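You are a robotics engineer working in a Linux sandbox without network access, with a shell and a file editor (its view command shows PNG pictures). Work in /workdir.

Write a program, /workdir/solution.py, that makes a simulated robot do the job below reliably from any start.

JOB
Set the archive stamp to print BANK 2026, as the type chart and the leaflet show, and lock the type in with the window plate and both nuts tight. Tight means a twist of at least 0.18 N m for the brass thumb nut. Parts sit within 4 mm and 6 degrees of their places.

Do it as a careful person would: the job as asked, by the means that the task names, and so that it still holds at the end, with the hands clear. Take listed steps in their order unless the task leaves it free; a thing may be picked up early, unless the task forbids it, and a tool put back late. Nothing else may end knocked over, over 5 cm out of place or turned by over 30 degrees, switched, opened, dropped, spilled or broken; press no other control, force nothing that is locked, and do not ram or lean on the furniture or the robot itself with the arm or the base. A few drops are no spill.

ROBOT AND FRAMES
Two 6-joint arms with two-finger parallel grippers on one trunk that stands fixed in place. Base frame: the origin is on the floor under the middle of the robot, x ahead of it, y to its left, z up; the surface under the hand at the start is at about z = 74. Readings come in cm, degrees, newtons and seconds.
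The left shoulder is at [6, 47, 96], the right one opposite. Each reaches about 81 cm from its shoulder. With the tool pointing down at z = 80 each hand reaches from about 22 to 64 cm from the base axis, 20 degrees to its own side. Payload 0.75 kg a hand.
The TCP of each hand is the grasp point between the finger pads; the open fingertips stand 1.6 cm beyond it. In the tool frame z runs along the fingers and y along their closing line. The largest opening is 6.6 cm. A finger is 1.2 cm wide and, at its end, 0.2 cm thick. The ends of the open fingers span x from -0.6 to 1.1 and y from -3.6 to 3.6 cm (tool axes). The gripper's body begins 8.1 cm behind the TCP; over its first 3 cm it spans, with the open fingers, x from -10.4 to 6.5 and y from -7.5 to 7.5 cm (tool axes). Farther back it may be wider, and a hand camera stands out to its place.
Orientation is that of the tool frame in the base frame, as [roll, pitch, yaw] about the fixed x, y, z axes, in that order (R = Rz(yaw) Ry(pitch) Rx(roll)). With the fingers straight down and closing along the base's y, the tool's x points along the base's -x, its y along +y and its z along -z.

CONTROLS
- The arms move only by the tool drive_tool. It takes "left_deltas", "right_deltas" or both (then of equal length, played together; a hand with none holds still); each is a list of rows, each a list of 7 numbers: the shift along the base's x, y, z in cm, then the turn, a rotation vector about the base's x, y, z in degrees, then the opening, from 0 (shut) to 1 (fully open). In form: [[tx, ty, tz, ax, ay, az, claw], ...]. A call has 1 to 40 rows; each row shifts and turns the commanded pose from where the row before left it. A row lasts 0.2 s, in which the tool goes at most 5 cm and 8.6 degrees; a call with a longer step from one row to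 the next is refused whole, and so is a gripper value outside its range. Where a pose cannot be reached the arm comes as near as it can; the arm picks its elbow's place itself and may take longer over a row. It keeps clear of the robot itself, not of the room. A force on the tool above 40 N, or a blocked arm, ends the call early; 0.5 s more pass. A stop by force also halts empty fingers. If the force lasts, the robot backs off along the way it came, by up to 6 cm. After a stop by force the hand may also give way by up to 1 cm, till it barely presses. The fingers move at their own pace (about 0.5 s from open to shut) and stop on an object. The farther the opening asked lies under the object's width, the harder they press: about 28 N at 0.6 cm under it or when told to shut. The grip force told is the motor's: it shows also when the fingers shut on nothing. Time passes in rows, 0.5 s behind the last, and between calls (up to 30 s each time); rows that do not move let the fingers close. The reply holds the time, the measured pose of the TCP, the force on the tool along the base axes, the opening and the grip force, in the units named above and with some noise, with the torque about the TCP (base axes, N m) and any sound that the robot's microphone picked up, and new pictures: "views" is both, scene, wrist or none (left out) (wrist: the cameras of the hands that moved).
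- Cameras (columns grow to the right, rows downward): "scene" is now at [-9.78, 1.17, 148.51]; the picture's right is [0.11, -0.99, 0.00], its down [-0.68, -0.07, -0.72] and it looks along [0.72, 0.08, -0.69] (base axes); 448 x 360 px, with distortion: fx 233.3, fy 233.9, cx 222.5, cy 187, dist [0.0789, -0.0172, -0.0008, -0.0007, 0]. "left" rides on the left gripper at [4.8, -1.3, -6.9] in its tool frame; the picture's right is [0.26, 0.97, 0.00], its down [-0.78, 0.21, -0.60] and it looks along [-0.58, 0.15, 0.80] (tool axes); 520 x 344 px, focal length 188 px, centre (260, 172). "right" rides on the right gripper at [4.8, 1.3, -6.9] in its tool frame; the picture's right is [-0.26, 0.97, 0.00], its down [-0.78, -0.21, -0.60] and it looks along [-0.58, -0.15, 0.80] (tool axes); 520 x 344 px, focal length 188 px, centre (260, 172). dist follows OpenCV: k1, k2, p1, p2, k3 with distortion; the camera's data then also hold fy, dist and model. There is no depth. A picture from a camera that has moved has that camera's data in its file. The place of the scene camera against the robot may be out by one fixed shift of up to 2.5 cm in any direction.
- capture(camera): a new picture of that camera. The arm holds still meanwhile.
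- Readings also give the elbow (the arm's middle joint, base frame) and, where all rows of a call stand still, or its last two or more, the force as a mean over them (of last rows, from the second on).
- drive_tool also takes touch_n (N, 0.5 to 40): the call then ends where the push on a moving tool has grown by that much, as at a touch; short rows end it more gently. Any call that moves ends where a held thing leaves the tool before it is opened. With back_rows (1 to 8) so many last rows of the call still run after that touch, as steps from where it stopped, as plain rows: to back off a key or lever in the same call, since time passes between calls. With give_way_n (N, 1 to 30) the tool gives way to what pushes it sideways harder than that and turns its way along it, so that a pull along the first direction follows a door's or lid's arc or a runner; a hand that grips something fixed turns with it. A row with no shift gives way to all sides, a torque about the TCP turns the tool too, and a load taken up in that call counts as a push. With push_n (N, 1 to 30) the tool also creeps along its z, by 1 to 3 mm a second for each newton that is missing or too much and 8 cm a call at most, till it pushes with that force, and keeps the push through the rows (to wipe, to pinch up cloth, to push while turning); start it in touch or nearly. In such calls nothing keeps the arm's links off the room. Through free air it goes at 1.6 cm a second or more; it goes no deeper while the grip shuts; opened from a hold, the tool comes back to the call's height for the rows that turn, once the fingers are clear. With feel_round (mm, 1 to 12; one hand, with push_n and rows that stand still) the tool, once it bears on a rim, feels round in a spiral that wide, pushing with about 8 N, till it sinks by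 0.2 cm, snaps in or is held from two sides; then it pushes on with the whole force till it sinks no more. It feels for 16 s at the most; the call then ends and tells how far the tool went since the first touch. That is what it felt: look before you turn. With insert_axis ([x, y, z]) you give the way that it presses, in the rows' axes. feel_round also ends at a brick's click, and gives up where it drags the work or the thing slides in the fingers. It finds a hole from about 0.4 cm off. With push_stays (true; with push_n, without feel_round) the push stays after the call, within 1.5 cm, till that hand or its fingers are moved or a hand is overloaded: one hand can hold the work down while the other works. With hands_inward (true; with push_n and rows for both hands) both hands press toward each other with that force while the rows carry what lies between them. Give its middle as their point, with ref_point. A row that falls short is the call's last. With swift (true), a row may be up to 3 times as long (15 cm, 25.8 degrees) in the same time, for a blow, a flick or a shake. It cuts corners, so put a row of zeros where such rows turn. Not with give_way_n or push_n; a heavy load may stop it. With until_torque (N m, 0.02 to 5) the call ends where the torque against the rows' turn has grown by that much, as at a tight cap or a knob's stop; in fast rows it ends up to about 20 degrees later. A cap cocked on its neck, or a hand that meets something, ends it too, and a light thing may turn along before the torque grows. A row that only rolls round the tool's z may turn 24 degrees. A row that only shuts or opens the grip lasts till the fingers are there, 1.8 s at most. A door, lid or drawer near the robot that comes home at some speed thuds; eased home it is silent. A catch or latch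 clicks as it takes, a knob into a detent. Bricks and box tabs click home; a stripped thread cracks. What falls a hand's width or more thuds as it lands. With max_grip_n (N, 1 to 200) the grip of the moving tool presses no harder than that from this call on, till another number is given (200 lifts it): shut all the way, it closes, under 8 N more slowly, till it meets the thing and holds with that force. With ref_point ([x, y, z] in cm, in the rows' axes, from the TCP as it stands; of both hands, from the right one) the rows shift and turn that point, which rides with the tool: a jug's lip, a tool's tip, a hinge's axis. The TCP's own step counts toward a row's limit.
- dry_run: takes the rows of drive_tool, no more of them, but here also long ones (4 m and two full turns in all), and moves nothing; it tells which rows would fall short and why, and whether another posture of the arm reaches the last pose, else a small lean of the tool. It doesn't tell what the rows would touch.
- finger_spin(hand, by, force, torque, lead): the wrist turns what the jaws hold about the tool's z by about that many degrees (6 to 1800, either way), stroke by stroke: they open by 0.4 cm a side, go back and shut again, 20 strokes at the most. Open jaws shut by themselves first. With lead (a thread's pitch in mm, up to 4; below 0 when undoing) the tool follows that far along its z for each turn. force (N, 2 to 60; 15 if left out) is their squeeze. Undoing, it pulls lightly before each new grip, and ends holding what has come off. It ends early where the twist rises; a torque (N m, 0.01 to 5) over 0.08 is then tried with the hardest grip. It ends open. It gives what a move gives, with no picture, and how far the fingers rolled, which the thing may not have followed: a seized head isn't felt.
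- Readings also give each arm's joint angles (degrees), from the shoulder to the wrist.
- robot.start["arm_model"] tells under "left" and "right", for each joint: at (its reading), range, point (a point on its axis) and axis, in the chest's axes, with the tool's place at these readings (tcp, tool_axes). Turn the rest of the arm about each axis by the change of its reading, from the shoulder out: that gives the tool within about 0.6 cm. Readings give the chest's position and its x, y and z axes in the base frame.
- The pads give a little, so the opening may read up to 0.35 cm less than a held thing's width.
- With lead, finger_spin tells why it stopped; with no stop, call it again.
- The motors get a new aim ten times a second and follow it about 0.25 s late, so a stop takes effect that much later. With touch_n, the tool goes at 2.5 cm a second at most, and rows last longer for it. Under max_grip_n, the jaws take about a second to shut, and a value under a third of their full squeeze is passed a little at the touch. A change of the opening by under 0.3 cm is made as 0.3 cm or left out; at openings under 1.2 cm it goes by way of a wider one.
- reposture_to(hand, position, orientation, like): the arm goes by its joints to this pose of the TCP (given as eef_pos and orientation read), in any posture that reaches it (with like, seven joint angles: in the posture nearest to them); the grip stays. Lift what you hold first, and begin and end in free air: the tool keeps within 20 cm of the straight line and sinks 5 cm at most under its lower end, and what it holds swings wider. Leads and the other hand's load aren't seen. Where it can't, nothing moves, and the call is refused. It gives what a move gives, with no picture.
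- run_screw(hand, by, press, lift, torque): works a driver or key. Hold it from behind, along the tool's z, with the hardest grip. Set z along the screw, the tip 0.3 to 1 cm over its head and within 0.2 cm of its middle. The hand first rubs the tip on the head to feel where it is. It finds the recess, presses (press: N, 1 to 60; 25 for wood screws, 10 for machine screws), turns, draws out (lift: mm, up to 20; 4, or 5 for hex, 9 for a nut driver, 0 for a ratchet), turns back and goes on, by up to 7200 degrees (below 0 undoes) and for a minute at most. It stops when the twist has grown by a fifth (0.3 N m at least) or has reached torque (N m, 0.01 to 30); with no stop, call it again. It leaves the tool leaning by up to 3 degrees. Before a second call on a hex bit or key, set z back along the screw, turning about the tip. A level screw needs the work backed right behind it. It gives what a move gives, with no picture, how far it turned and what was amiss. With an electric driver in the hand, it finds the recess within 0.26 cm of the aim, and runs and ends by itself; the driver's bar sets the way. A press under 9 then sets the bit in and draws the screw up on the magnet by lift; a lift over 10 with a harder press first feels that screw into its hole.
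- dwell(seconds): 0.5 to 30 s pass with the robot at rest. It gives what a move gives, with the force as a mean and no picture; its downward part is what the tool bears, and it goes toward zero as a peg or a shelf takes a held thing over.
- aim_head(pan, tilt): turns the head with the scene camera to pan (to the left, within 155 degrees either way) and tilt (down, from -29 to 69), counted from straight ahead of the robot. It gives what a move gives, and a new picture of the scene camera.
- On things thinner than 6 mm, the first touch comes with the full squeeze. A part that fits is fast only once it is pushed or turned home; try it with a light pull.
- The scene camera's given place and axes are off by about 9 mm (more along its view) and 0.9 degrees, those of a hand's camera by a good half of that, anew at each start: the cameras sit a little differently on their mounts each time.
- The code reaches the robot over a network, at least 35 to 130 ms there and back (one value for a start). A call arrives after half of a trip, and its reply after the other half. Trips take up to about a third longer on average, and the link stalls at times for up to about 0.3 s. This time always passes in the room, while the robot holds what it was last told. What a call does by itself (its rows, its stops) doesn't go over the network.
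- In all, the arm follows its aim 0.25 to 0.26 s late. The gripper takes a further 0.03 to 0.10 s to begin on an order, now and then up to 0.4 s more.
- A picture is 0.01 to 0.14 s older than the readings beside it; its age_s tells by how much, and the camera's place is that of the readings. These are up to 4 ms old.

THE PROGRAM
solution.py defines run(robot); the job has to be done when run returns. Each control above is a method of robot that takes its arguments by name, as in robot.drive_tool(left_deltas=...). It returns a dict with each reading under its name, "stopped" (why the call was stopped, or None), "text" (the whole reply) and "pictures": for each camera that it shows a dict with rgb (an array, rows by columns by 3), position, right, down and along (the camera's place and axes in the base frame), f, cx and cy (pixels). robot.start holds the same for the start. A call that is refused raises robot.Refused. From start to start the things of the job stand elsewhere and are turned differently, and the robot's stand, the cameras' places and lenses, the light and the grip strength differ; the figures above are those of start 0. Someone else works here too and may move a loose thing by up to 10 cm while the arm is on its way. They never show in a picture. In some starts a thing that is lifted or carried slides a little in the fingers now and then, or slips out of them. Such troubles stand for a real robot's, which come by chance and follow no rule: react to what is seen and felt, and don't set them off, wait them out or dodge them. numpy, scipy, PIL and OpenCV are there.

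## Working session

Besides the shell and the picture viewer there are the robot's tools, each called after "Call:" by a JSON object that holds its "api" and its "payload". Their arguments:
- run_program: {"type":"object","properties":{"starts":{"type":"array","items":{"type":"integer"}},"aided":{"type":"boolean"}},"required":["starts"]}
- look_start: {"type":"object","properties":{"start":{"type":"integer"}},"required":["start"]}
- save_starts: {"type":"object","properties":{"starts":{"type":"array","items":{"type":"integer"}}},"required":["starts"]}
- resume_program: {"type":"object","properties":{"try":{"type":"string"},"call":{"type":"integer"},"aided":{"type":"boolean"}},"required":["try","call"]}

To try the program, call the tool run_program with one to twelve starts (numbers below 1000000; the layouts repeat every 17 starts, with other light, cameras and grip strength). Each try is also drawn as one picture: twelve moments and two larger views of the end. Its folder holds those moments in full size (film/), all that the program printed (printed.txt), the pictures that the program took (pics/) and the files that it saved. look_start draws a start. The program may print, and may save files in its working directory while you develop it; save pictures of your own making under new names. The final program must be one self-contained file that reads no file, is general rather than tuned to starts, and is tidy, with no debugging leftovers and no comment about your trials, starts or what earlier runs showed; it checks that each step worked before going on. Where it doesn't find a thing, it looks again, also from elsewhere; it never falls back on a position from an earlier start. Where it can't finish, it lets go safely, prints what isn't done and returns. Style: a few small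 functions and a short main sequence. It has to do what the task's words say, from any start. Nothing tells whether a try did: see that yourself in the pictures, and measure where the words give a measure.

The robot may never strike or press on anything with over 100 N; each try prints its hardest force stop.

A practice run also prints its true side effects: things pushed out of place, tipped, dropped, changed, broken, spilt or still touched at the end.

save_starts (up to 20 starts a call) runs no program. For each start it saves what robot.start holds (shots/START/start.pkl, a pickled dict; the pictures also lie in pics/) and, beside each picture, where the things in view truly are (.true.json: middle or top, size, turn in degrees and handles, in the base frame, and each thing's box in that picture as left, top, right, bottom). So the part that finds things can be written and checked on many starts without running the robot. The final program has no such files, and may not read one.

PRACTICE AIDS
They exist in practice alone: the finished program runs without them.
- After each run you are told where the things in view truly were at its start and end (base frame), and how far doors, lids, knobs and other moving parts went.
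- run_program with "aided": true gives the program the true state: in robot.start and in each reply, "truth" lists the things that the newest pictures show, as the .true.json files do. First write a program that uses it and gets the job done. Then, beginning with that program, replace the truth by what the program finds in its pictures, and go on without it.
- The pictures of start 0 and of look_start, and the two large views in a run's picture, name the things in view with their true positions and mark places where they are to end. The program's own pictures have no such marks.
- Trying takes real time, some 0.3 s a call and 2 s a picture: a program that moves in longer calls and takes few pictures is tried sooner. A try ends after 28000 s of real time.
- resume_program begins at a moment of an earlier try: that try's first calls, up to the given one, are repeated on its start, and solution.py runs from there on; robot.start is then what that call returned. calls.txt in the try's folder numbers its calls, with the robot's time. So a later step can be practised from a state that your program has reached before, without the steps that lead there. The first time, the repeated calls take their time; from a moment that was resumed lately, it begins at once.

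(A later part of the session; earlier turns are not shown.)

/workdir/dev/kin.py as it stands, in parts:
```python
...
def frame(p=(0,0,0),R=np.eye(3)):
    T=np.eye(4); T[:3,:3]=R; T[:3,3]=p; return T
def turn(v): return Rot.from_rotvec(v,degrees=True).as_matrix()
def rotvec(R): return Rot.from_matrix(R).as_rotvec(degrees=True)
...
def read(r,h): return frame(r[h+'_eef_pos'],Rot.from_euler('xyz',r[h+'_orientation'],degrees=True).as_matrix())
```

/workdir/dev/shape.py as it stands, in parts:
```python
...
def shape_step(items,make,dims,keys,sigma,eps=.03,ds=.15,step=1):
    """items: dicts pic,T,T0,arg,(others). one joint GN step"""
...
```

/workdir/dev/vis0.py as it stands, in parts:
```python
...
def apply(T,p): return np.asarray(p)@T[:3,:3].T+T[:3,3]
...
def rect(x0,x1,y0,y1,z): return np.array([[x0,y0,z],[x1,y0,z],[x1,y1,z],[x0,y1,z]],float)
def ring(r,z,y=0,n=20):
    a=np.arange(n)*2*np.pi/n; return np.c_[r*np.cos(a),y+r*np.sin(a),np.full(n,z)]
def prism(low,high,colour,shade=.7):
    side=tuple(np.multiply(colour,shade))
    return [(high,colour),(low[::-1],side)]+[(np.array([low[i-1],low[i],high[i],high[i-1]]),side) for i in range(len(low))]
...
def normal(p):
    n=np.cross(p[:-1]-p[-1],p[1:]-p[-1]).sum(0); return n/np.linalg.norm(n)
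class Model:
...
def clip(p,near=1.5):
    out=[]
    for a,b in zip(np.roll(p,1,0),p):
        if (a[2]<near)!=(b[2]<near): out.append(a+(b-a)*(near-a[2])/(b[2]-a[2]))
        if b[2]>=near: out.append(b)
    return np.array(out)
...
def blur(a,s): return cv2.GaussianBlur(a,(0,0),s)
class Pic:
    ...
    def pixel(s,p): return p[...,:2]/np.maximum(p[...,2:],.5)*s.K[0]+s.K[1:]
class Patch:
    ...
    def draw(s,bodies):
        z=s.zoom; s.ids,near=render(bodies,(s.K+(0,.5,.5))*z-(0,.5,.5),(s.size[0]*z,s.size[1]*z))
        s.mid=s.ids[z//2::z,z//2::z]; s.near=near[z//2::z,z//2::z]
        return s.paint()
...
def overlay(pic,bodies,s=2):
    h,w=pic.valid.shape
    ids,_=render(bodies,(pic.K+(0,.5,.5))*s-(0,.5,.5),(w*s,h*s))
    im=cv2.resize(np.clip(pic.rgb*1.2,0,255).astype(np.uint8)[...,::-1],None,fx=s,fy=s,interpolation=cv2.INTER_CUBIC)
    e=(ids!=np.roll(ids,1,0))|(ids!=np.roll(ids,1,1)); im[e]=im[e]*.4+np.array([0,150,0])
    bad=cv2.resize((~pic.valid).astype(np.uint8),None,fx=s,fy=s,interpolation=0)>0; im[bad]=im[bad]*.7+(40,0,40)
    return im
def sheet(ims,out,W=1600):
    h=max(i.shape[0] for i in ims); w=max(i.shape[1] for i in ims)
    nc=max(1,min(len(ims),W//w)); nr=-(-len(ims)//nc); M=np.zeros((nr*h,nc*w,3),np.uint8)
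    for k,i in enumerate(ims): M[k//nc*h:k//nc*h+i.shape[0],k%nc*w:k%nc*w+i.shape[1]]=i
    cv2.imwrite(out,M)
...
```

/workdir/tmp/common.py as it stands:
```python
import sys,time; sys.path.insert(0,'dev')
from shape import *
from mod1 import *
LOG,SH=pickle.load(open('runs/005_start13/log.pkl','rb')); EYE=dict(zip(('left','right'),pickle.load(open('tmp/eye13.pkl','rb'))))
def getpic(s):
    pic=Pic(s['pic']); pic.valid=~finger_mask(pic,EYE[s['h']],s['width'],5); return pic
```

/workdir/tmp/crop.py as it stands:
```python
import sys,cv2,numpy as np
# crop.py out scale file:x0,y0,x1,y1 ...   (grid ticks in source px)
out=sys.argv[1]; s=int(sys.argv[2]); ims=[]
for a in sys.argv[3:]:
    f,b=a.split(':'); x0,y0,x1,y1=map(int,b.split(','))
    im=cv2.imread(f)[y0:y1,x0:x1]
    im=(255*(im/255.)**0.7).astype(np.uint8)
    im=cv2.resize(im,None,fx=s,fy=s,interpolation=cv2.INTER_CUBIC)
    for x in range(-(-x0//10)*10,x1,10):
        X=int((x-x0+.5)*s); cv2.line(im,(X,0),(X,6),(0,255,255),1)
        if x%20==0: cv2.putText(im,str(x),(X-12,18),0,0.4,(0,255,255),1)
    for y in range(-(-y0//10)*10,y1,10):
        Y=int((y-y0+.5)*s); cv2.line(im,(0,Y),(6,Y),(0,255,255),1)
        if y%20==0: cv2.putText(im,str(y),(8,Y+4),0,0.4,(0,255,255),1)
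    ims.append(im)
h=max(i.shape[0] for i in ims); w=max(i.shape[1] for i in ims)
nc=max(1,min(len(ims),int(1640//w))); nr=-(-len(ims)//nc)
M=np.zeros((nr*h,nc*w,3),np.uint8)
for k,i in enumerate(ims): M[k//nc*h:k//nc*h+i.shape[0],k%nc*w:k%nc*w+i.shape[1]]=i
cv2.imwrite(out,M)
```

View /workdir/tmp/a.png

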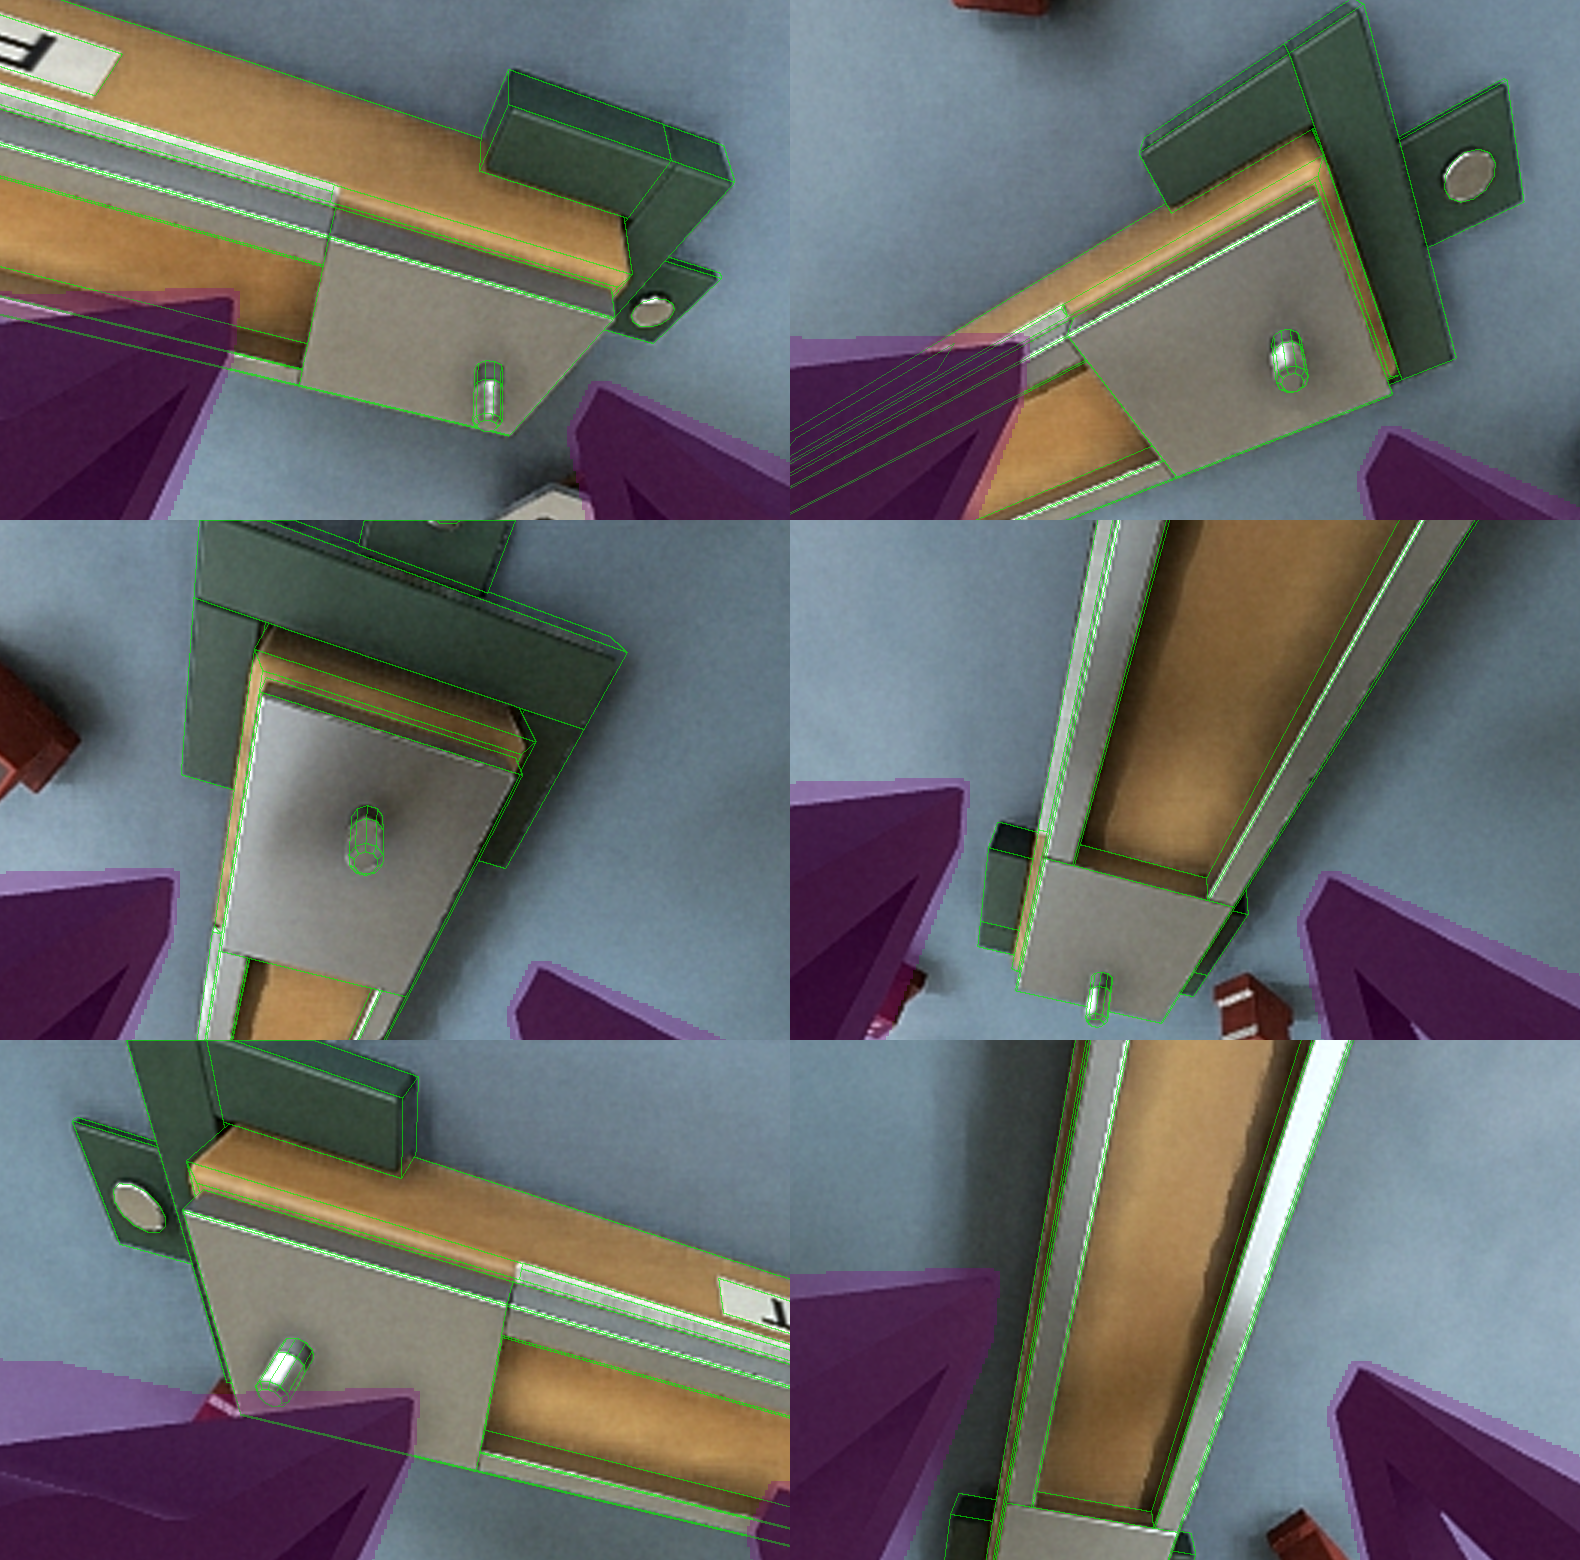

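```bash
cd /workdir && python3 tmp/crop.py tmp/a.png 7 tmp/g/39.png:235,70,305,140 tmp/g/40.png:235,75,305,145 tmp/g/41.png:235,75,305,145 tmp/g/53.png:215,65,285,135 tmp/g/56.png:220,60,290,130 tmp/g/49.png:235,70,305,140 tmp/g/50.png:235,80,305,150 tmp/g/63.png:225,70,295,140 tmp/g/64.png:225,70,295,140; python3 - <<'E'
import sys; sys.path.insert(0,'/workdir/tmp'); import os; os.chdir('/workdir')
from common import *
for i in range(39,65): print(i,SH[i]['tag'],end='; ')
for t in SH[14]['truth']: print(t['name'],t['centre'],t['yaw'])
import json
for t in json.load(open('shots/13/pics/000_scene.true.json'))['things']: print(t['name'],t['centre'],t['yaw'])
E
```

```text
39 5; 40 5; 41 5; 42 B; 43 B; 44 2; 45 2; 46 N; 47 N; 48 S; 49 S; 50 S; 51 0; 52 0; 53 A; 54 A; 55 K; 56 K; 57 2; 58 2; 59 X; 60 X; 61 6; 62 6; 63 nut; 64 nut; letter b type [49.1, 37.5, 75.3] -95.0
letter a type [29.4, -5.6, 75.3] -90.0
letter n type [35.8, 31.5, 75.3] -112.0
letter k type [37.4, -8.9, 75.3] -117.0
type spacer [33.3, 26.7, 75.0] -97.0
figure two type [39.4, -17.0, 75.3] -83.0
figure nought type [36.9, 19.7, 75.3] -124.0
figure two type [40.2, 45.7, 75.3] -67.0
figure six type [51.6, -5.3, 75.3] -121.0
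window plate [57.6, 39.4, 75.5] -101.0
brass thumb nut [56.0, -10.5, 74.5] 88.0
brass thumb nut [55.8, -20.8, 74.5] 67.0
stamp block [45.0, 10.0, 76.6] -90.0
letter x type [49.0, -16.5, 75.3] -97.0
figure five type [43.0, 36.5, 75.3] -86.0
plate rest [57.6, 39.4, 74.6] -101.0
letter b type [49.1, 37.5, 75.3] -95.0
letter a type [29.4, -5.6, 75.3] -90.0
letter n type [35.8, 31.5, 75.3] -112.0
letter k type [37.4, -8.9, 75.3] -117.0
type spacer [33.3, 26.7, 75.0] -97.0
figure two type [39.4, -17.0, 75.3] -83.0
figure nought type [36.9, 19.7, 75.3] -124.0
figure two type [40.2, 45.7, 75.3] -67.0
figure six type [51.6, -5.3, 75.3] -121.0
window plate [57.6, 39.4, 75.5] -101.0
brass thumb nut [56.0, -10.5, 74.5] 88.0
brass thumb nut [55.8, -20.8, 74.5] 67.0
stamp block [45.0, 10.0, 76.6] -90.0
letter x type [49.0, -16.5, 75.3] -97.0
figure five type [43.0, 36.5, 75.3] -86.0
plate rest [57.6, 39.4, 74.6] -101.0
```

View /workdir/tmp/a.png

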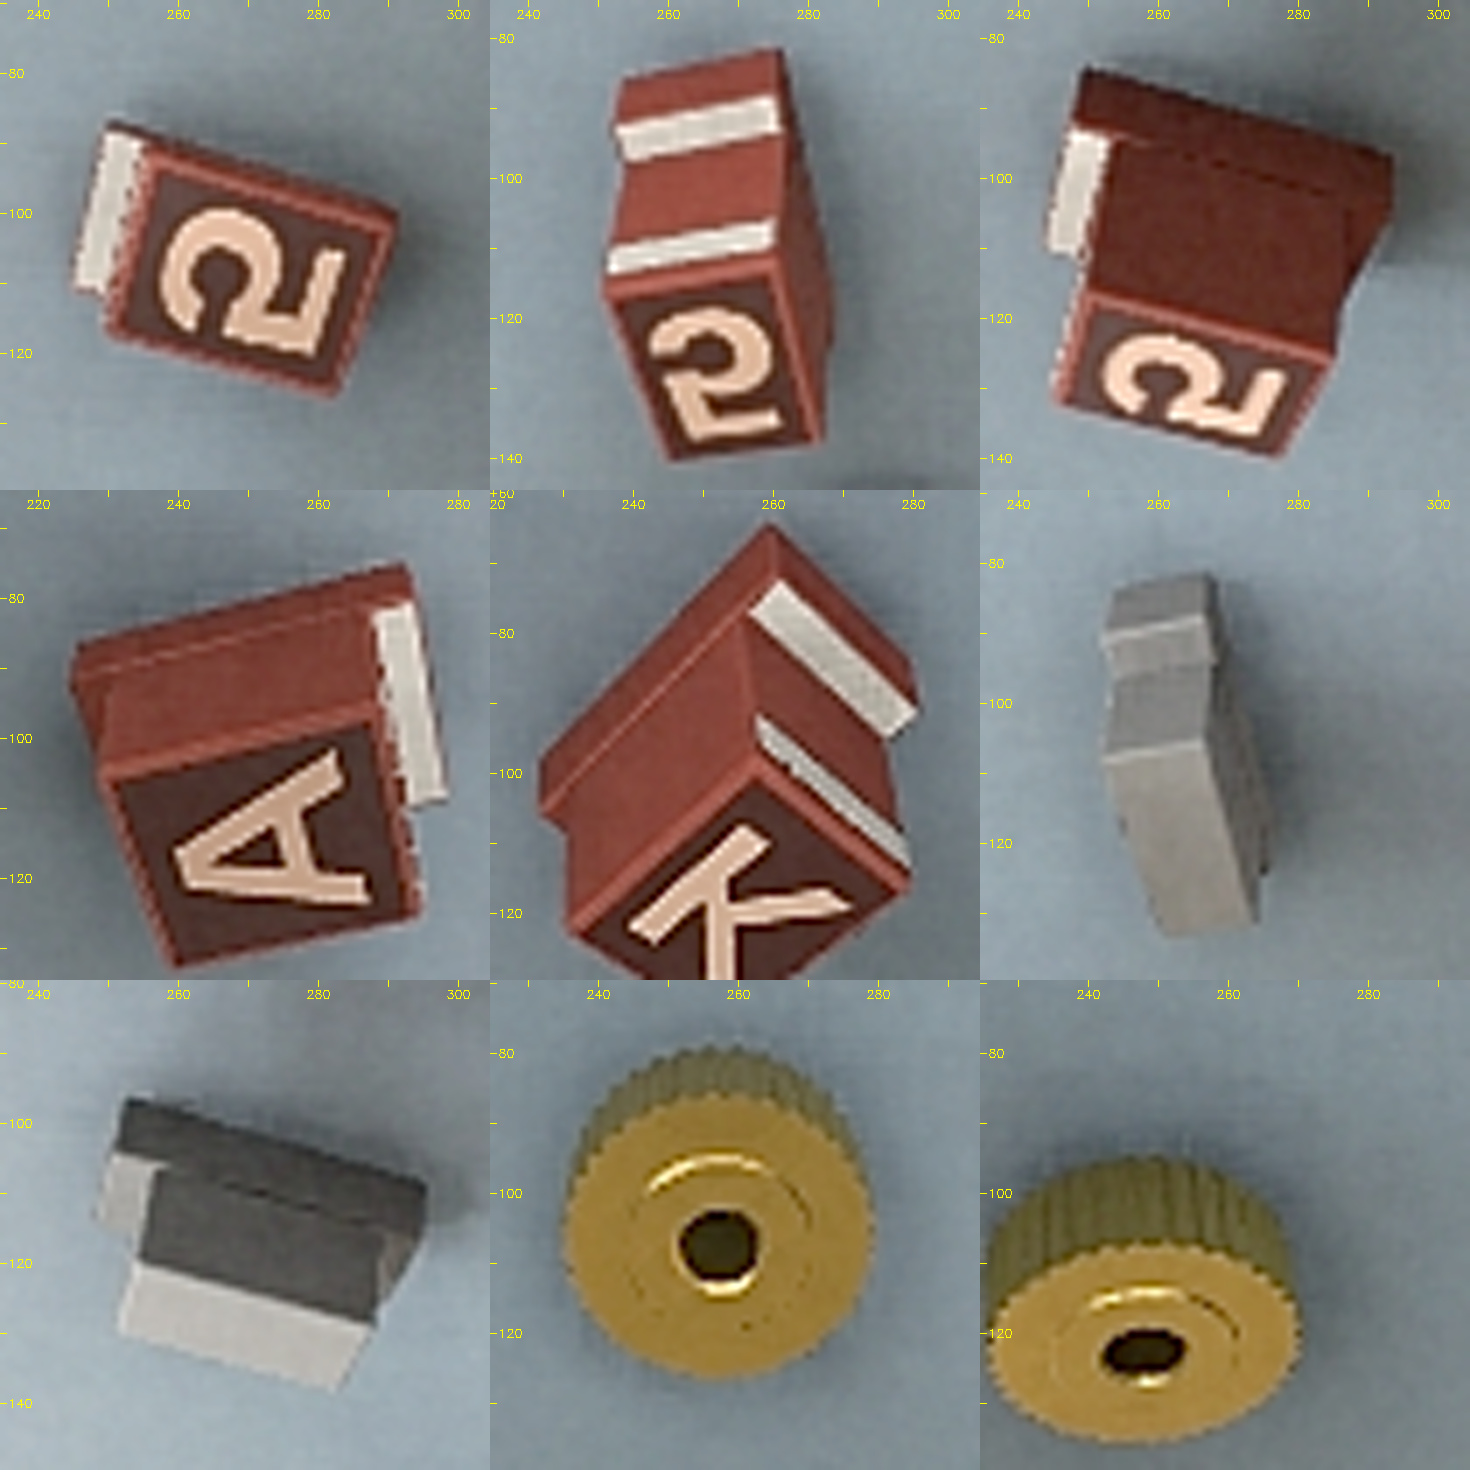

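```bash
cd /workdir && cat >> dev/mod1.py <<'E'
TY=dict(fx=1.5,fz=.7,bx=1.1,dy=.0,top=2.6,rim=.1,b0=2.1,b1=2.45,wy=.05,w0=.0,w1=.02,fdy=0.)
WIDTH={'B':1.8,'A':1.9,'N':1.9,'K':1.8,'X':1.9,'2':1.6,'0':1.6,'6':1.6,'5':1.6,'S':1.0}
GLY={}
def piece(name,d=TY):
    w=WIDTH[name]/2; g=type('G',(),d); c=STEEL if name=='S' else RED; top=g.top-(.6 if name=='S' else 0)
    F=box(-g.fx,g.fx,-w+g.fdy,w-g.fdy,0,g.fz,c)+box(-g.bx,g.bx,-w+g.dy,w-g.dy,g.fz,top,c)
    if name!='S':
        y=w-g.wy
        F+=[(rect(-g.fx+g.w1,-g.bx-g.w0,-y,y,g.fz+.005),WHITE),(np.array([[-g.bx-.005,y,g.b0],[-g.bx-.005,-y,g.b0],[-g.bx-.005,-y,g.b1],[-g.bx-.005,y,g.b1]]),WHITE)]
        F+=[(rect(-g.bx+g.rim,g.bx-g.rim,-w+g.dy+g.rim,w-g.dy-g.rim,top+.002),DARK)]
        for k,p in enumerate(GLY.get(name,[])):
            p=np.c_[p,np.full(len(p),top+.004+.002*(k>0))]
            F+=[(p if normal(p)[2]>0 else p[::-1],DARK if k else INK)]
    return Model(F)
def slide(pic,model,T,r=25):
    pt=Patch(pic,[(model,T)],1); d=pt.draw([(model,T)]); h,w=d.shape[:2]
    big=cv2.copyMakeBorder(pic.rgb,r,r,r,r,cv2.BORDER_REPLICATE)[pt.lo[1]:pt.lo[1]+h+2*r,pt.lo[0]:pt.lo[0]+w+2*r]
    _,s,_,(u,v)=cv2.minMaxLoc(cv2.matchTemplate(big,d,cv2.TM_CCOEFF_NORMED))
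    T=T.copy(); T[:2,3]+=np.array([u-r,v-r])*T[2,3]/pic.K[0]; return T,s
E
cat > tmp/t5.py <<'E'
from common import *
P={'5':(43,36.5,-86),'B':(49.1,37.5,-95),'2':(40.2,45.7,-67),'N':(35.8,31.5,-112),'S':(33.3,26.7,-97),'0':(36.9,19.7,-124),'A':(29.4,-5.6,-90),'K':(37.4,-8.9,-117),'X':(49,-16.5,-97),'6':(51.6,-5.3,-121)}
items=[]
for i in range(39,63):
    s=SH[i]; n=s['tag']; x,y,a=(39.4,-17,-83) if i in (57,58) else P[n]
    B=frame([x,y,74],turn([0,0,a+90])); pic=getpic(s); T0=EYE[s['h']]@inv(s['T'])@B; m=piece(n)
    T,sc=slide(pic,m,T0); v=pic.valid.copy()
    for k in range(2):
        pic.valid=v.copy()
        if n!='S':
            w=WIDTH[n]/2-.25; mk=np.zeros(v.shape,np.uint8); cv2.fillConvexPoly(mk,np.round(pic.pixel(apply(T,rect(-.85,.85,-w,w,2.6)))).astype(np.int32),1); pic.valid&=mk==0
        T,sc,H,pt=fit(pic,m,T,sigma=(.5,.5,.5,.5,.5,.5),steps=(2,1) if k==0 else (1,),iters=8)
    items.append(dict(T=T,T0=T,views=[(pic,n)],i=i,B=B))
for st in range(7):
    for it in items: it['T0'][:3,3]=it['T'][:3,3]
    shape_step(items,lambda a,d:piece(a,d),TY,'fz bx dy rim b0 b1 wy w1 top'.split(),(1,1,1,1,1,1),ds=.3,eps=.02)
ims=[]
for it in items:
    s=SH[it['i']]; W=it['B']@inv(it['T'])@EYE[s['h']]; pic=it['views'][0][0]
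    print(it['i'],s['tag'],W[:3,3]-s['T'][:3,3],rotvec(W[:3,:3]@s['T'][:3,:3].T))
    u,v=pic.pixel(apply(it['T'],[0,0,1.3])).astype(int)
    ims.append(overlay(getpic(s),[(piece(s['tag']),it['T'])],4)[v*4-130:v*4+130,u*4-130:u*4+130])
sheet(ims,'tmp/a.png')
pickle.dump((TY,{it['i']:it['T'] for it in items}),open('tmp/typ.pkl','wb'))
E
time python3 tmp/t5.py
```

```text
fz=0.740(0.007) bx=1.104(0.002) dy=0.007(0.002) rim=0.087(0.003) b0=2.075(0.009) b1=2.410(0.010) wy=0.042(0.003) w1=0.018(0.003) top=2.617(0.007) score 0.842 min 0.106
fz=0.743(0.006) bx=1.106(0.002) dy=0.009(0.002) rim=0.079(0.003) b0=2.068(0.009) b1=2.401(0.010) wy=0.042(0.003) w1=0.014(0.003) top=2.616(0.007) score 0.849 min 0.104
fz=0.742(0.006) bx=1.106(0.002) dy=0.010(0.002) rim=0.074(0.003) b0=2.062(0.008) b1=2.395(0.010) wy=0.042(0.003) w1=0.012(0.003) top=2.614(0.007) score 0.850 min 0.096
fz=0.741(0.006) bx=1.107(0.002) dy=0.011(0.002) rim=0.071(0.003) b0=2.058(0.008) b1=2.392(0.010) wy=0.042(0.003) w1=0.012(0.003) top=2.612(0.007) score 0.850 min 0.095
fz=0.740(0.006) bx=1.107(0.002) dy=0.012(0.002) rim=0.069(0.002) b0=2.056(0.008) b1=2.390(0.010) wy=0.043(0.003) w1=0.012(0.003) top=2.611(0.007) score 0.850 min 0.099
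fz=0.739(0.006) bx=1.106(0.002) dy=0.012(0.002) rim=0.068(0.002) b0=2.054(0.008) b1=2.388(0.010) wy=0.043(0.003) w1=0.012(0.003) top=2.609(0.007) score 0.850 min 0.101
fz=0.739(0.006) bx=1.106(0.002) dy=0.012(0.002) rim=0.067(0.002) b0=2.054(0.008) b1=2.388(0.010) wy=0.043(0.003) w1=0.012(0.003) top=2.609(0.007) score 0.850 min 0.105
39 5 [-0.111  0.345  0.056] [-1.152 -0.484  1.177]
40 5 [-0.125  0.177 -0.115] [-0.922 -0.283  0.646]
41 5 [ 0.277 -0.014  0.038] [-1.228  0.272  0.047]
42 B [-0.129  0.359 -0.049] [-1.118 -0.303  0.807]
43 B [-0.157  0.209 -0.085] [-1.291 -0.395  0.283]
44 2 [-0.195  0.313  0.086] [-0.693 -1.017  1.494]
45 2 [-0.144  0.163 -0.166] [-0.315 -0.245  1.272]
46 N [-0.63  -1.126  0.345] [ 0.32   0.435 -0.044]
47 N [ 0.018  0.114 -0.075] [-1.531 -0.006  1.32 ]
48 S [-0.039  0.35  -0.069] [-0.599  0.058  0.36 ]
49 S [ 0.076  0.31  -0.188] [-0.539  0.224  0.267]
50 S [ 0.239 -0.091 -0.028] [-0.988  0.624  0.227]
51 0 [-0.703 -0.739  0.064] [ 0.447  0.386 -0.247]
52 0 [-0.06   0.283 -0.074] [-1.292  0.334  1.289]
53 A [-0.051 -0.147 -0.329] [-0.095 -1.623  1.861]
54 A [-0.252 -0.03  -0.246] [-0.663 -2.17   1.971]
55 K [-0.161 -0.147 -0.305] [-0.373 -1.596  2.161]
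56 K [-0.211  0.031 -0.196] [-0.913 -1.993  2.452]
57 2 [-0.016 -0.124 -0.245] [-0.189 -1.176  2.629]
58 2 [-0.234 -0.007 -0.159] [-0.647 -2.01   2.657]
59 X [-0.051 -0.151 -0.219] [-0.12  -1.333  2.15 ]
60 X [-0.207  0.005 -0.137] [-0.979 -1.845  2.281]
61 6 [-0.054 -0.097 -0.25 ] [-0.265 -1.274  2.074]
62 6 [-0.174  0.021 -0.203] [-1.101 -1.859  2.337]
real	0m14.111s
user	0m13.957s
sys	0m0.400s
```

View /workdir/tmp/a.png

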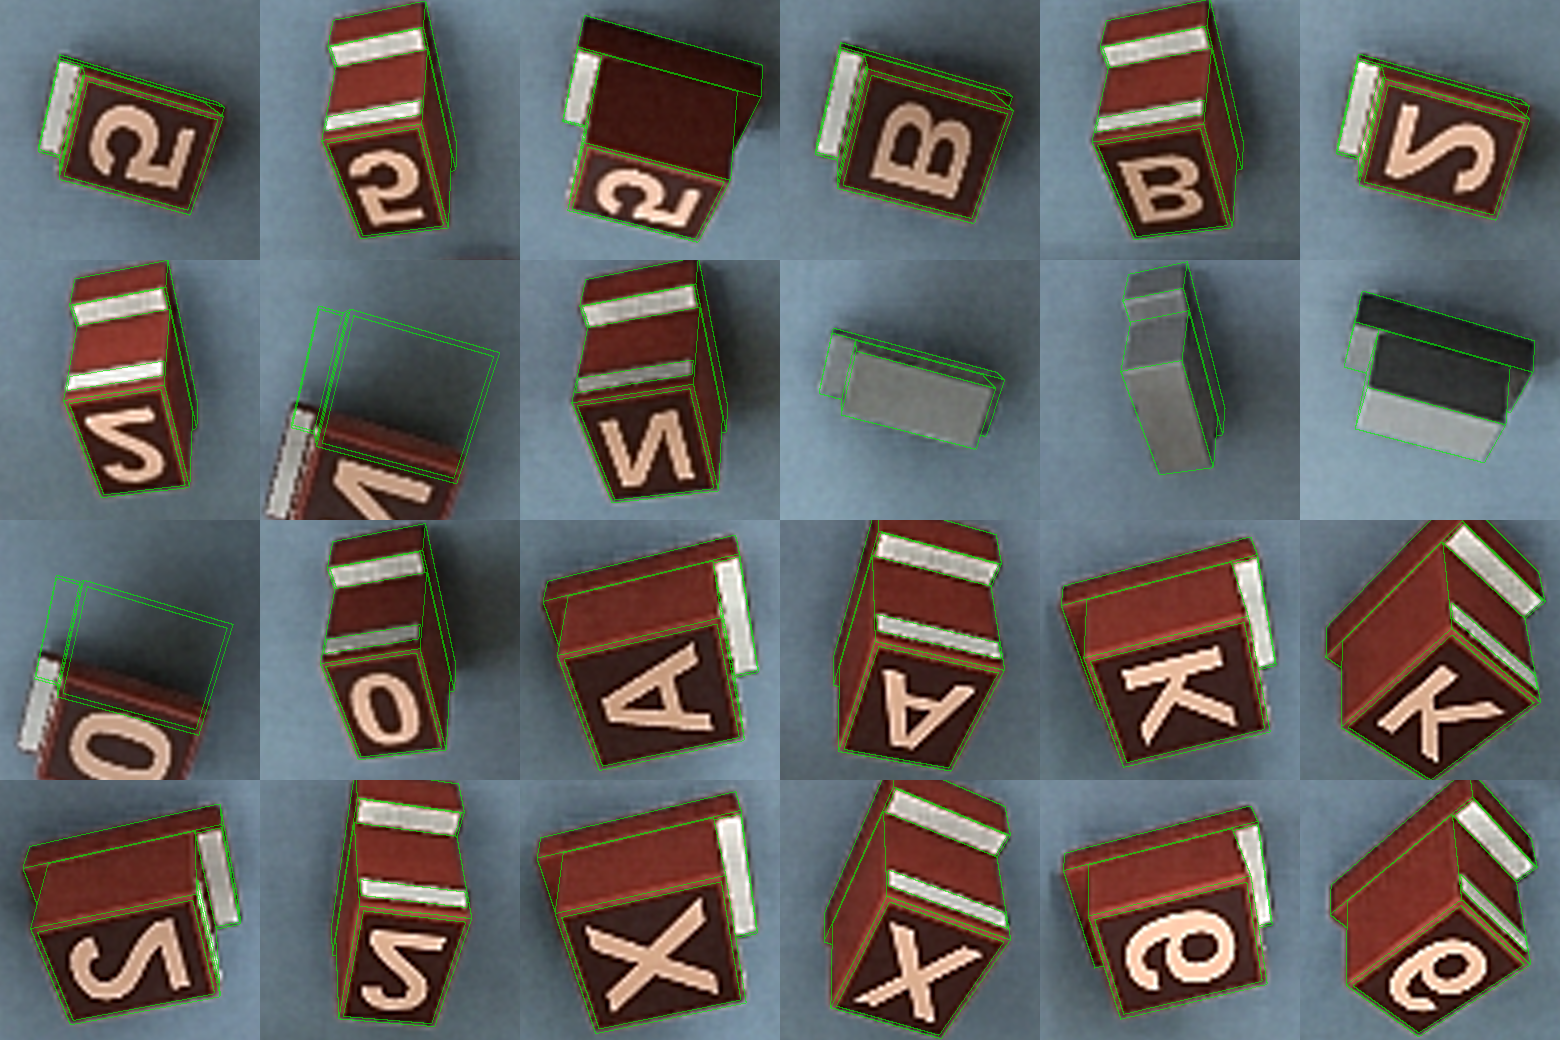

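```bash
cd /workdir && cat > tmp/t6.py <<'E'
from common import *
d,TT=pickle.load(open('tmp/typ.pkl','rb'))
S=100; g=(np.arange(221)-110)/S
X,Y=np.meshgrid(-g,-g[10:-10],indexing='ij')   # rows: x from +1.1 to -1.1, cols: y from +1 to -1
acc={}
for i,T in TT.items():
    n=SH[i]['tag']
    if i in (46,51) or n=='S': continue
    pic=getpic(SH[i]); uv=pic.pixel(apply(T,np.dstack([X,Y,np.full(X.shape,2.61)]))).astype(np.float32)
    a=cv2.remap(pic.rgb[...,1],uv[...,0],uv[...,1],cv2.INTER_CUBIC)
    w=WIDTH[n]/2-.18; inn=(abs(X)<.92)&(abs(Y)<w); lo,hi=np.percentile(a[inn],[15,88]); a=np.where(inn,(a-lo)/(hi-lo),0)
    wt=abs(T[:3,2]@T[:3,3]/np.linalg.norm(T[:3,3]))**3
    acc.setdefault(n,[]).append((a*wt,wt))
ims=[];G={}
for n in 'BANKX2065':
    a=sum(x for x,w in acc[n])/sum(w for x,w in acc[n]); a=blur(a.astype(np.float32),1.5)
    cs,hi=cv2.findContours((a>.52).astype(np.uint8),cv2.RETR_CCOMP,cv2.CHAIN_APPROX_NONE)
    cs=sorted([c for c in cs if cv2.contourArea(c)>100],key=cv2.contourArea,reverse=True)
    im=cv2.cvtColor(cv2.resize(np.clip(a*200,0,255).astype(np.uint8),None,fx=2,fy=2),cv2.COLOR_GRAY2BGR); G[n]=[]
    for c in cs:
        p=cv2.approxPolyDP(c,2.8,True)[:,0]
        cv2.polylines(im,[p*2],True,(0,0,255)); G[n].append(np.c_[X[p[:,1],0],Y[0,p[:,0]]])
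    for k in range(-10,11,2):
        cv2.putText(im,str(-k),(200+k*20-8,12),0,.35,(0,255,255)); cv2.putText(im,str(-k),(2,220+k*20+4),0,.35,(0,255,255))
        for j in range(-10,11,2): cv2.circle(im,(200+k*20,220+j*20),1,(0,255,0))
    ims.append(im); print(n,[len(p) for p in G[n]])
sheet(ims,'tmp/a.png',1250); pickle.dump(G,open('tmp/gly.pkl','wb'))
E
python3 tmp/t6.py
```

```text
B [13, 9, 8]
A [11, 5]
N [22]
K [13]
X [16]
2 [25]
0 [17, 10]
6 [26, 8]
5 [30]
```

View /workdir/tmp/a.png

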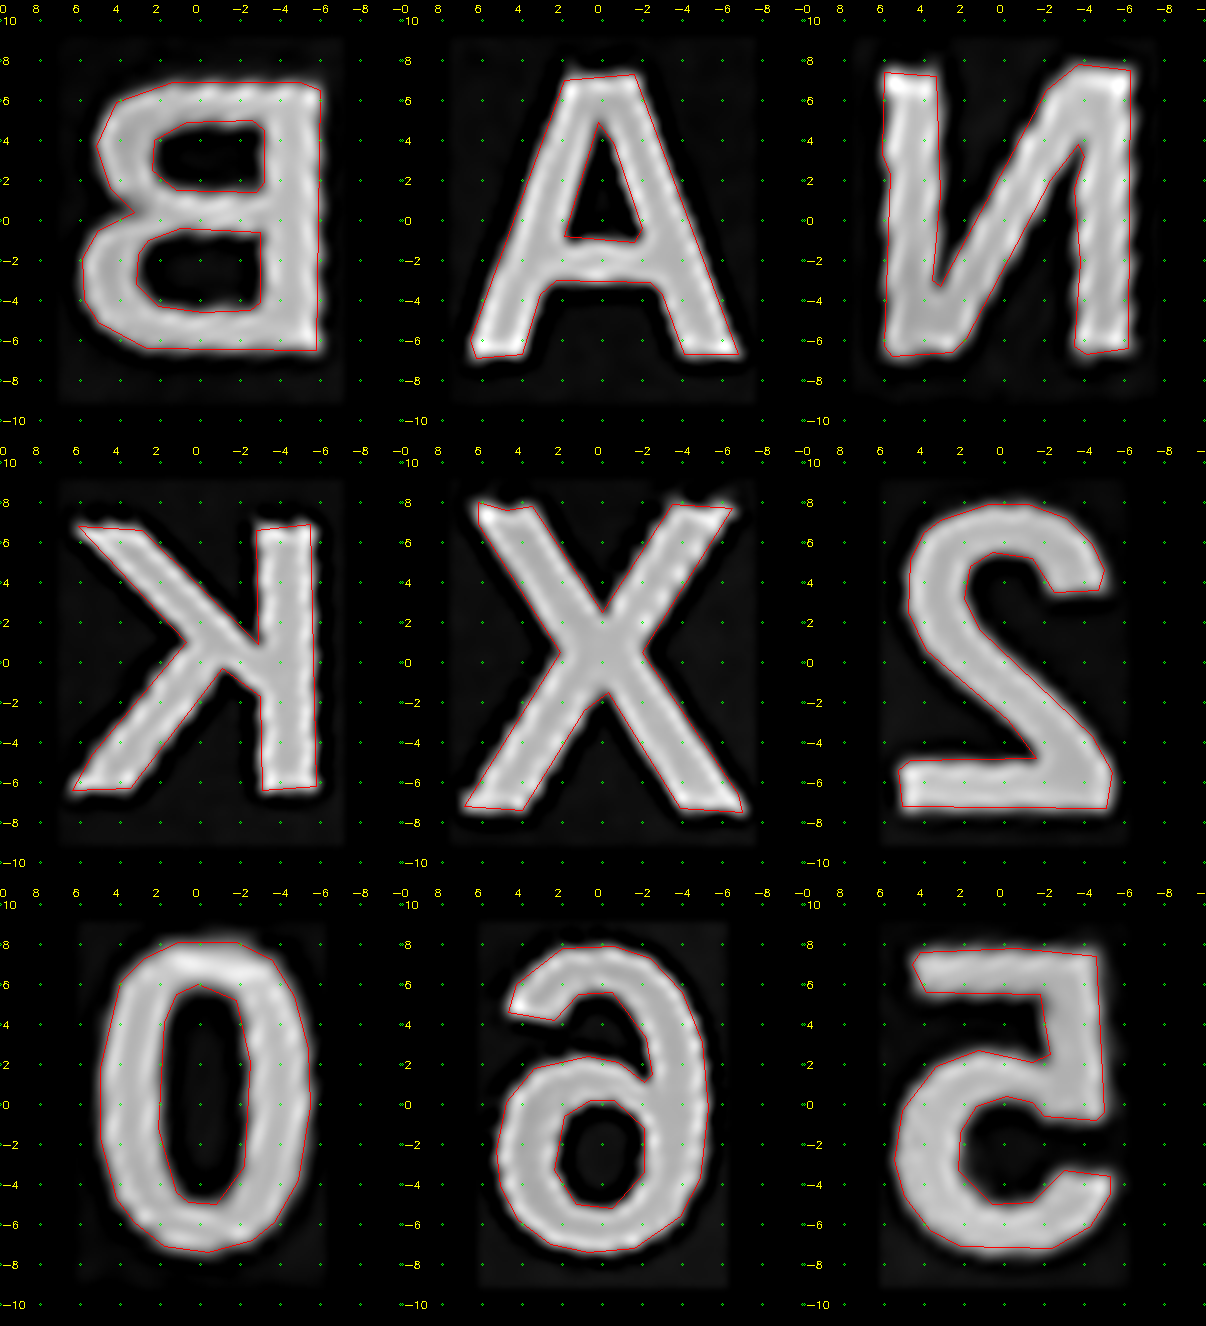

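```bash
cd /workdir && cat > tmp/t7.py <<'E'
exec(open('tmp/t6.py').read().split('ims=[];G={}')[0])
ST={'B':[[(-45,5),(15,5),(34,20),(34,48),(15,59),(-45,59),(-45,-54),(15,-54),(36,-48),(44,-25),(35,-3),(10,5)]],
'A':[[(48,-58),(3,62),(-5,62),(-51,-58)],[(30,-20),(-32,-20)]],
'N':[[(46,63),(46,-56),(33,-56),(-36,63),(-49,63),(-49,-56)]],
'K':[[(-43,58),(-43,-53)],[(40,60),(-30,-7)],[(-3,6),(42,-54)]],
'X':[[(43,68),(-48,-63)],[(-45,68),(46,-63)]],
'2':[[(-37,44),(-28,60),(-3,67),(24,60),(33,38),(22,10),(-35,-48),(-40,-60),(40,-60)]],
'0':[[(-3,70),(22,62),(33,30),(33,-25),(20,-55),(-3,-62),(-26,-55),(-39,-25),(-39,30),(-28,62),(-3,70)]],
'6':[[(30,53),(0,68),(-26,56),(-38,20),(-37,-30),(-24,-56),(0,-63),(26,-54),(36,-25),(27,3),(2,13),(-30,-2)]],
'5':[[(33,66),(-33,66),(-37,5),(3,15),(28,5),(38,-25),(27,-53),(-3,-61),(-38,-45)]]}
def dr(st,w=22):
    im=np.zeros((221,201),np.uint8); cv2.polylines(im,[np.int32((100,110)-np.array(s)) for s in st],False,1,w); return im
ims=[]
for n,st in ST.items():
    a=sum(x for x,w in acc[n])/sum(w for x,w in acc[n]); a=np.clip((blur(a.astype(np.float32),1.5)-.52)*3+.5,0,1)
    st=[np.array(s) for s in st]; cost=lambda: ((blur(dr(st).astype(np.float32),1.5)-a)**2).sum()
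    best=cost()
    for rep in range(8):
        for s in st:
            for p in s:
                for k in (0,1):
                    for e in (1,-1):
                        p[k]+=e; c=cost()
                        if c<best-1.5: best=c
                        else: p[k]-=e
    print(repr(n)+':',[s.ravel().tolist() for s in st],',')
    ims.append(np.uint8(np.dstack([a*255,dr(st)*255,a*255])))
sheet(ims,'tmp/a.png',1050)
E
python3 tmp/t7.py
cat >> dev/mod1.py <<'E'
PL=dict(px=2.3,py=12.8,pz=.4,wx=1.15,wy=7.5,hy=11.3,hr=.37,rx=3.,ry=11.,rz=.5,by=9.5,bw=.3,bx=3.,bev=.04)
def plate(d=PL,rest=True):
    g=type('G',(),d); F=[]
    for s in (-1,1):
        F+=box(*sorted((s*g.wx,s*g.px)),-g.wy,g.wy,0,g.pz,STEEL)+box(-g.px,g.px,*sorted((s*g.wy,s*g.py)),0,g.pz,STEEL)
        F+=[(ring(g.hr,g.pz+.002,s*g.hy,12),(50,55,60))]
        F+=[(rect(*sorted((s*g.wx,s*(g.wx+g.bev))),-g.wy,g.wy,g.pz+.002),STEEL),(rect(*sorted((s*g.px,s*(g.px-g.bev))),-g.py,g.py,g.pz+.002),STEEL)]
        if rest: F+=box(-g.bx,g.bx,s*g.by-g.bw,s*g.by+g.bw,g.rz-1.3,-.001,WOOD)
    if rest: F+=box(-g.rx,g.rx,-g.ry,g.ry,-1.3,g.rz-1.3,WOOD)
    return Model(F)
NU=dict(r=1.3,h=1.,br=.75,top=1.1,hr=.33)
def nut(d=NU):
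    g=type('G',(),d)
    return Model(prism(ring(g.r,0),ring(g.r,g.h),BRASS,.65)+prism(ring(g.br,g.h,0,12),ring(g.br-.03,g.top,0,12),BRASS,1)+[(ring(g.hr,g.top+.002,0,12),(35,30,15))])
E
cat > tmp/t8.py <<'E'
from common import *
B=frame([57.6,39.4,75.3],turn([0,0,-11])); m=plate(); items=[]
for i in range(30,39):
    s=SH[i]; pic=getpic(s); T0=EYE[s['h']]@inv(s['T'])@B
    T,sc,H,pt=fit(pic,m,T0,sigma=(1,1,1,1,1,1),steps=(8,4,2),iters=8)
    items.append(dict(T=T,T0=T0,views=[(pic,None)],i=i))
for st in (4,4,2,2,2,1,1,1,1,1):
    shape_step(items,lambda a,d:plate(d),PL,'wx wy hy hr rz by bw bx rx ry'.split(),(1,1,1,1.5,1.5,1.5),step=st,ds=.3,eps=.02)
for it in items:
    s=SH[it['i']]; W=B@inv(it['T'])@EYE[s['h']]
    print(it['i'],W[:3,3]-s['T'][:3,3],rotvec(W[:3,:3]@s['T'][:3,:3].T))
m=plate(PL); ims=[]
for k,(x0,y0) in ((1,(70,0)),(2,(170,30)),(4,(260,0)),(8,(140,20))):
    it=items[k]; ims.append(overlay(it['views'][0][0],[(m,it['T'])],3)[y0*3:y0*3+450,x0*3:x0*3+780])
items=[]; B=frame([55.8,-20.8,74])
for i in (63,64):
    s=SH[i]; pic=getpic(s); T0=EYE[s['h']]@inv(s['T'])@B; T,_=slide(pic,nut(),T0)
    T,sc,H,pt=fit(pic,nut(),T,sigma=(1,1,1,1,1,1),steps=(2,1),iters=8)
    items.append(dict(T=T,T0=T,views=[(pic,None)],i=i))
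for st in range(6): shape_step(items,lambda a,d:nut(d),NU,'h br top hr'.split(),(1,1,1,1.5,1.5,1.5),ds=.1,eps=.02)
for it in items: ims.append(overlay(it['views'][0][0],[(nut(NU),it['T'])],6)[75*6:150*6,200*6:330*6])
sheet(ims,'tmp/b.png')
E
time python3 tmp/t8.py
```

```text
'B': [[-45, 4, 16, 4, 37, 23, 38, 48, 14, 59, -47, 59, -47, -54, 16, -54, 41, -47, 48, -22, 35, -3, 11, 5]] ,
'A': [[53, -60, 9, 63, -8, 63, -52, -59], [30, -20, -32, -20]] ,
'N': [[45, 66, 48, -58, 33, -56, -36, 63, -52, 67, -48, -57]] ,
'K': [[-43, 60, -44, -55], [40, 60, -30, -7], [-3, 6, 45, -56]] ,
'X': [[47, 68, -52, -64], [-48, 71, 53, -66]] ,
'2': [[-38, 44, -28, 61, -1, 68, 28, 61, 37, 38, 24, 10, -37, -47, -45, -63, 43, -61]] ,
'0': [[-2, 72, 23, 64, 35, 31, 35, -25, 21, -56, -2, -63, -25, -56, -39, -25, -40, 30, -29, 62, -4, 72]] ,
'6': [[36, 53, 4, 71, -26, 57, -40, 18, -39, -29, -23, -56, 2, -64, 30, -56, 41, -25, 30, 7, 3, 14, -29, -2]] ,
'5': [[35, 66, -35, 66, -39, 2, 4, 16, 32, 8, 42, -27, 32, -55, -7, -65, -43, -44]] ,
wx=1.142(0.014) wy=7.500(0.055) hy=11.262(0.053) hr=0.381(0.032) rz=0.575(0.065) by=9.242(0.073) bw=0.256(0.075) bx=2.948(0.046) rx=2.968(0.015) ry=10.944(0.066) score 0.874 min 0.831
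wx=1.139(0.013) wy=7.509(0.054) hy=11.239(0.052) hr=0.381(0.031) rz=0.638(0.058) by=9.037(0.065) bw=0.217(0.070) bx=2.954(0.052) rx=2.947(0.014) ry=10.916(0.062) score 0.881 min 0.840
wx=1.126(0.005) wy=7.505(0.018) hy=11.236(0.019) hr=0.367(0.013) rz=0.523(0.021) by=9.016(0.021) bw=0.273(0.021) bx=2.953(0.015) rx=2.953(0.005) ry=10.916(0.023) score 0.849 min 0.817
wx=1.118(0.005) wy=7.498(0.019) hy=11.233(0.019) hr=0.365(0.013) rz=0.428(0.023) by=8.984(0.019) bw=0.328(0.019) bx=2.947(0.014) rx=2.958(0.005) ry=10.931(0.023) score 0.859 min 0.825
wx=1.113(0.005) wy=7.499(0.018) hy=11.230(0.020) hr=0.364(0.013) rz=0.362(0.023) by=8.964(0.019) bw=0.360(0.017) bx=2.946(0.013) rx=2.964(0.005) ry=10.944(0.024) score 0.864 min 0.828
wx=1.118(0.002) wy=7.514(0.008) hy=11.248(0.010) hr=0.370(0.006) rz=0.311(0.011) by=8.974(0.008) bw=0.366(0.007) bx=2.946(0.006) rx=2.972(0.002) ry=10.960(0.011) score 0.770 min 0.675
wx=1.123(0.002) wy=7.523(0.008) hy=11.258(0.010) hr=0.372(0.006) rz=0.257(0.011) by=8.982(0.008) bw=0.369(0.007) bx=2.944(0.006) rx=2.982(0.003) ry=10.978(0.011) score 0.781 min 0.674
wx=1.127(0.002) wy=7.528(0.008) hy=11.265(0.010) hr=0.372(0.006) rz=0.203(0.011) by=8.987(0.008) bw=0.369(0.007) bx=2.942(0.006) rx=2.991(0.003) ry=10.996(0.011) score 0.788 min 0.691
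wx=1.129(0.002) wy=7.533(0.008) hy=11.268(0.010) hr=0.373(0.007) rz=0.145(0.012) by=8.990(0.008) bw=0.368(0.007) bx=2.939(0.006) rx=3.001(0.003) ry=11.016(0.011) score 0.792 min 0.706
wx=1.130(0.002) wy=7.538(0.008) hy=11.269(0.010) hr=0.373(0.007) rz=0.096(0.012) by=8.991(0.008) bw=0.369(0.007) bx=2.936(0.006) rx=3.009(0.003) ry=11.032(0.011) score 0.794 min 0.715
30 [-0.339 -0.093 -0.367] [-0.212 -0.423  0.076]
31 [-0.185  0.021 -0.374] [-0.525 -0.083  0.252]
32 [-0.121  0.242 -0.2  ] [-0.592  0.763  0.42 ]
33 [-0.206  0.087 -0.29 ] [-1.486 -2.149  0.418]
34 [-0.149  0.174 -0.305] [-1.293 -0.358  0.369]
35 [-0.05   0.095 -0.465] [-2.055  0.236  0.273]
36 [-0.085  0.195 -0.41 ] [-1.894  0.477  0.348]
37 [ 0.042  0.066 -0.506] [-2.225  0.432  0.286]
38 [-0.195  0.302 -0.466] [-0.748 -0.549  0.382]
h=0.947(0.019) br=0.716(0.045) top=0.942(0.030) hr=0.342(0.012) score 0.823 min 0.803
h=0.905(0.018) br=0.716(0.100) top=0.911(0.024) hr=0.342(0.100) score 0.948 min 0.934
h=0.892(0.015) br=0.686(0.059) top=0.896(0.015) hr=0.360(0.008) score 0.901 min 0.886
h=0.886(0.014) br=0.670(0.052) top=0.891(0.015) hr=0.357(0.008) score 0.905 min 0.886
h=0.881(0.014) br=0.640(0.056) top=0.886(0.015) hr=0.358(0.008) score 0.906 min 0.886
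h=0.877(0.014) br=0.592(0.052) top=0.882(0.015) hr=0.358(0.008) score 0.913 min 0.900
real	0m55.949s
user	0m59.614s
sys	0m0.503s
```

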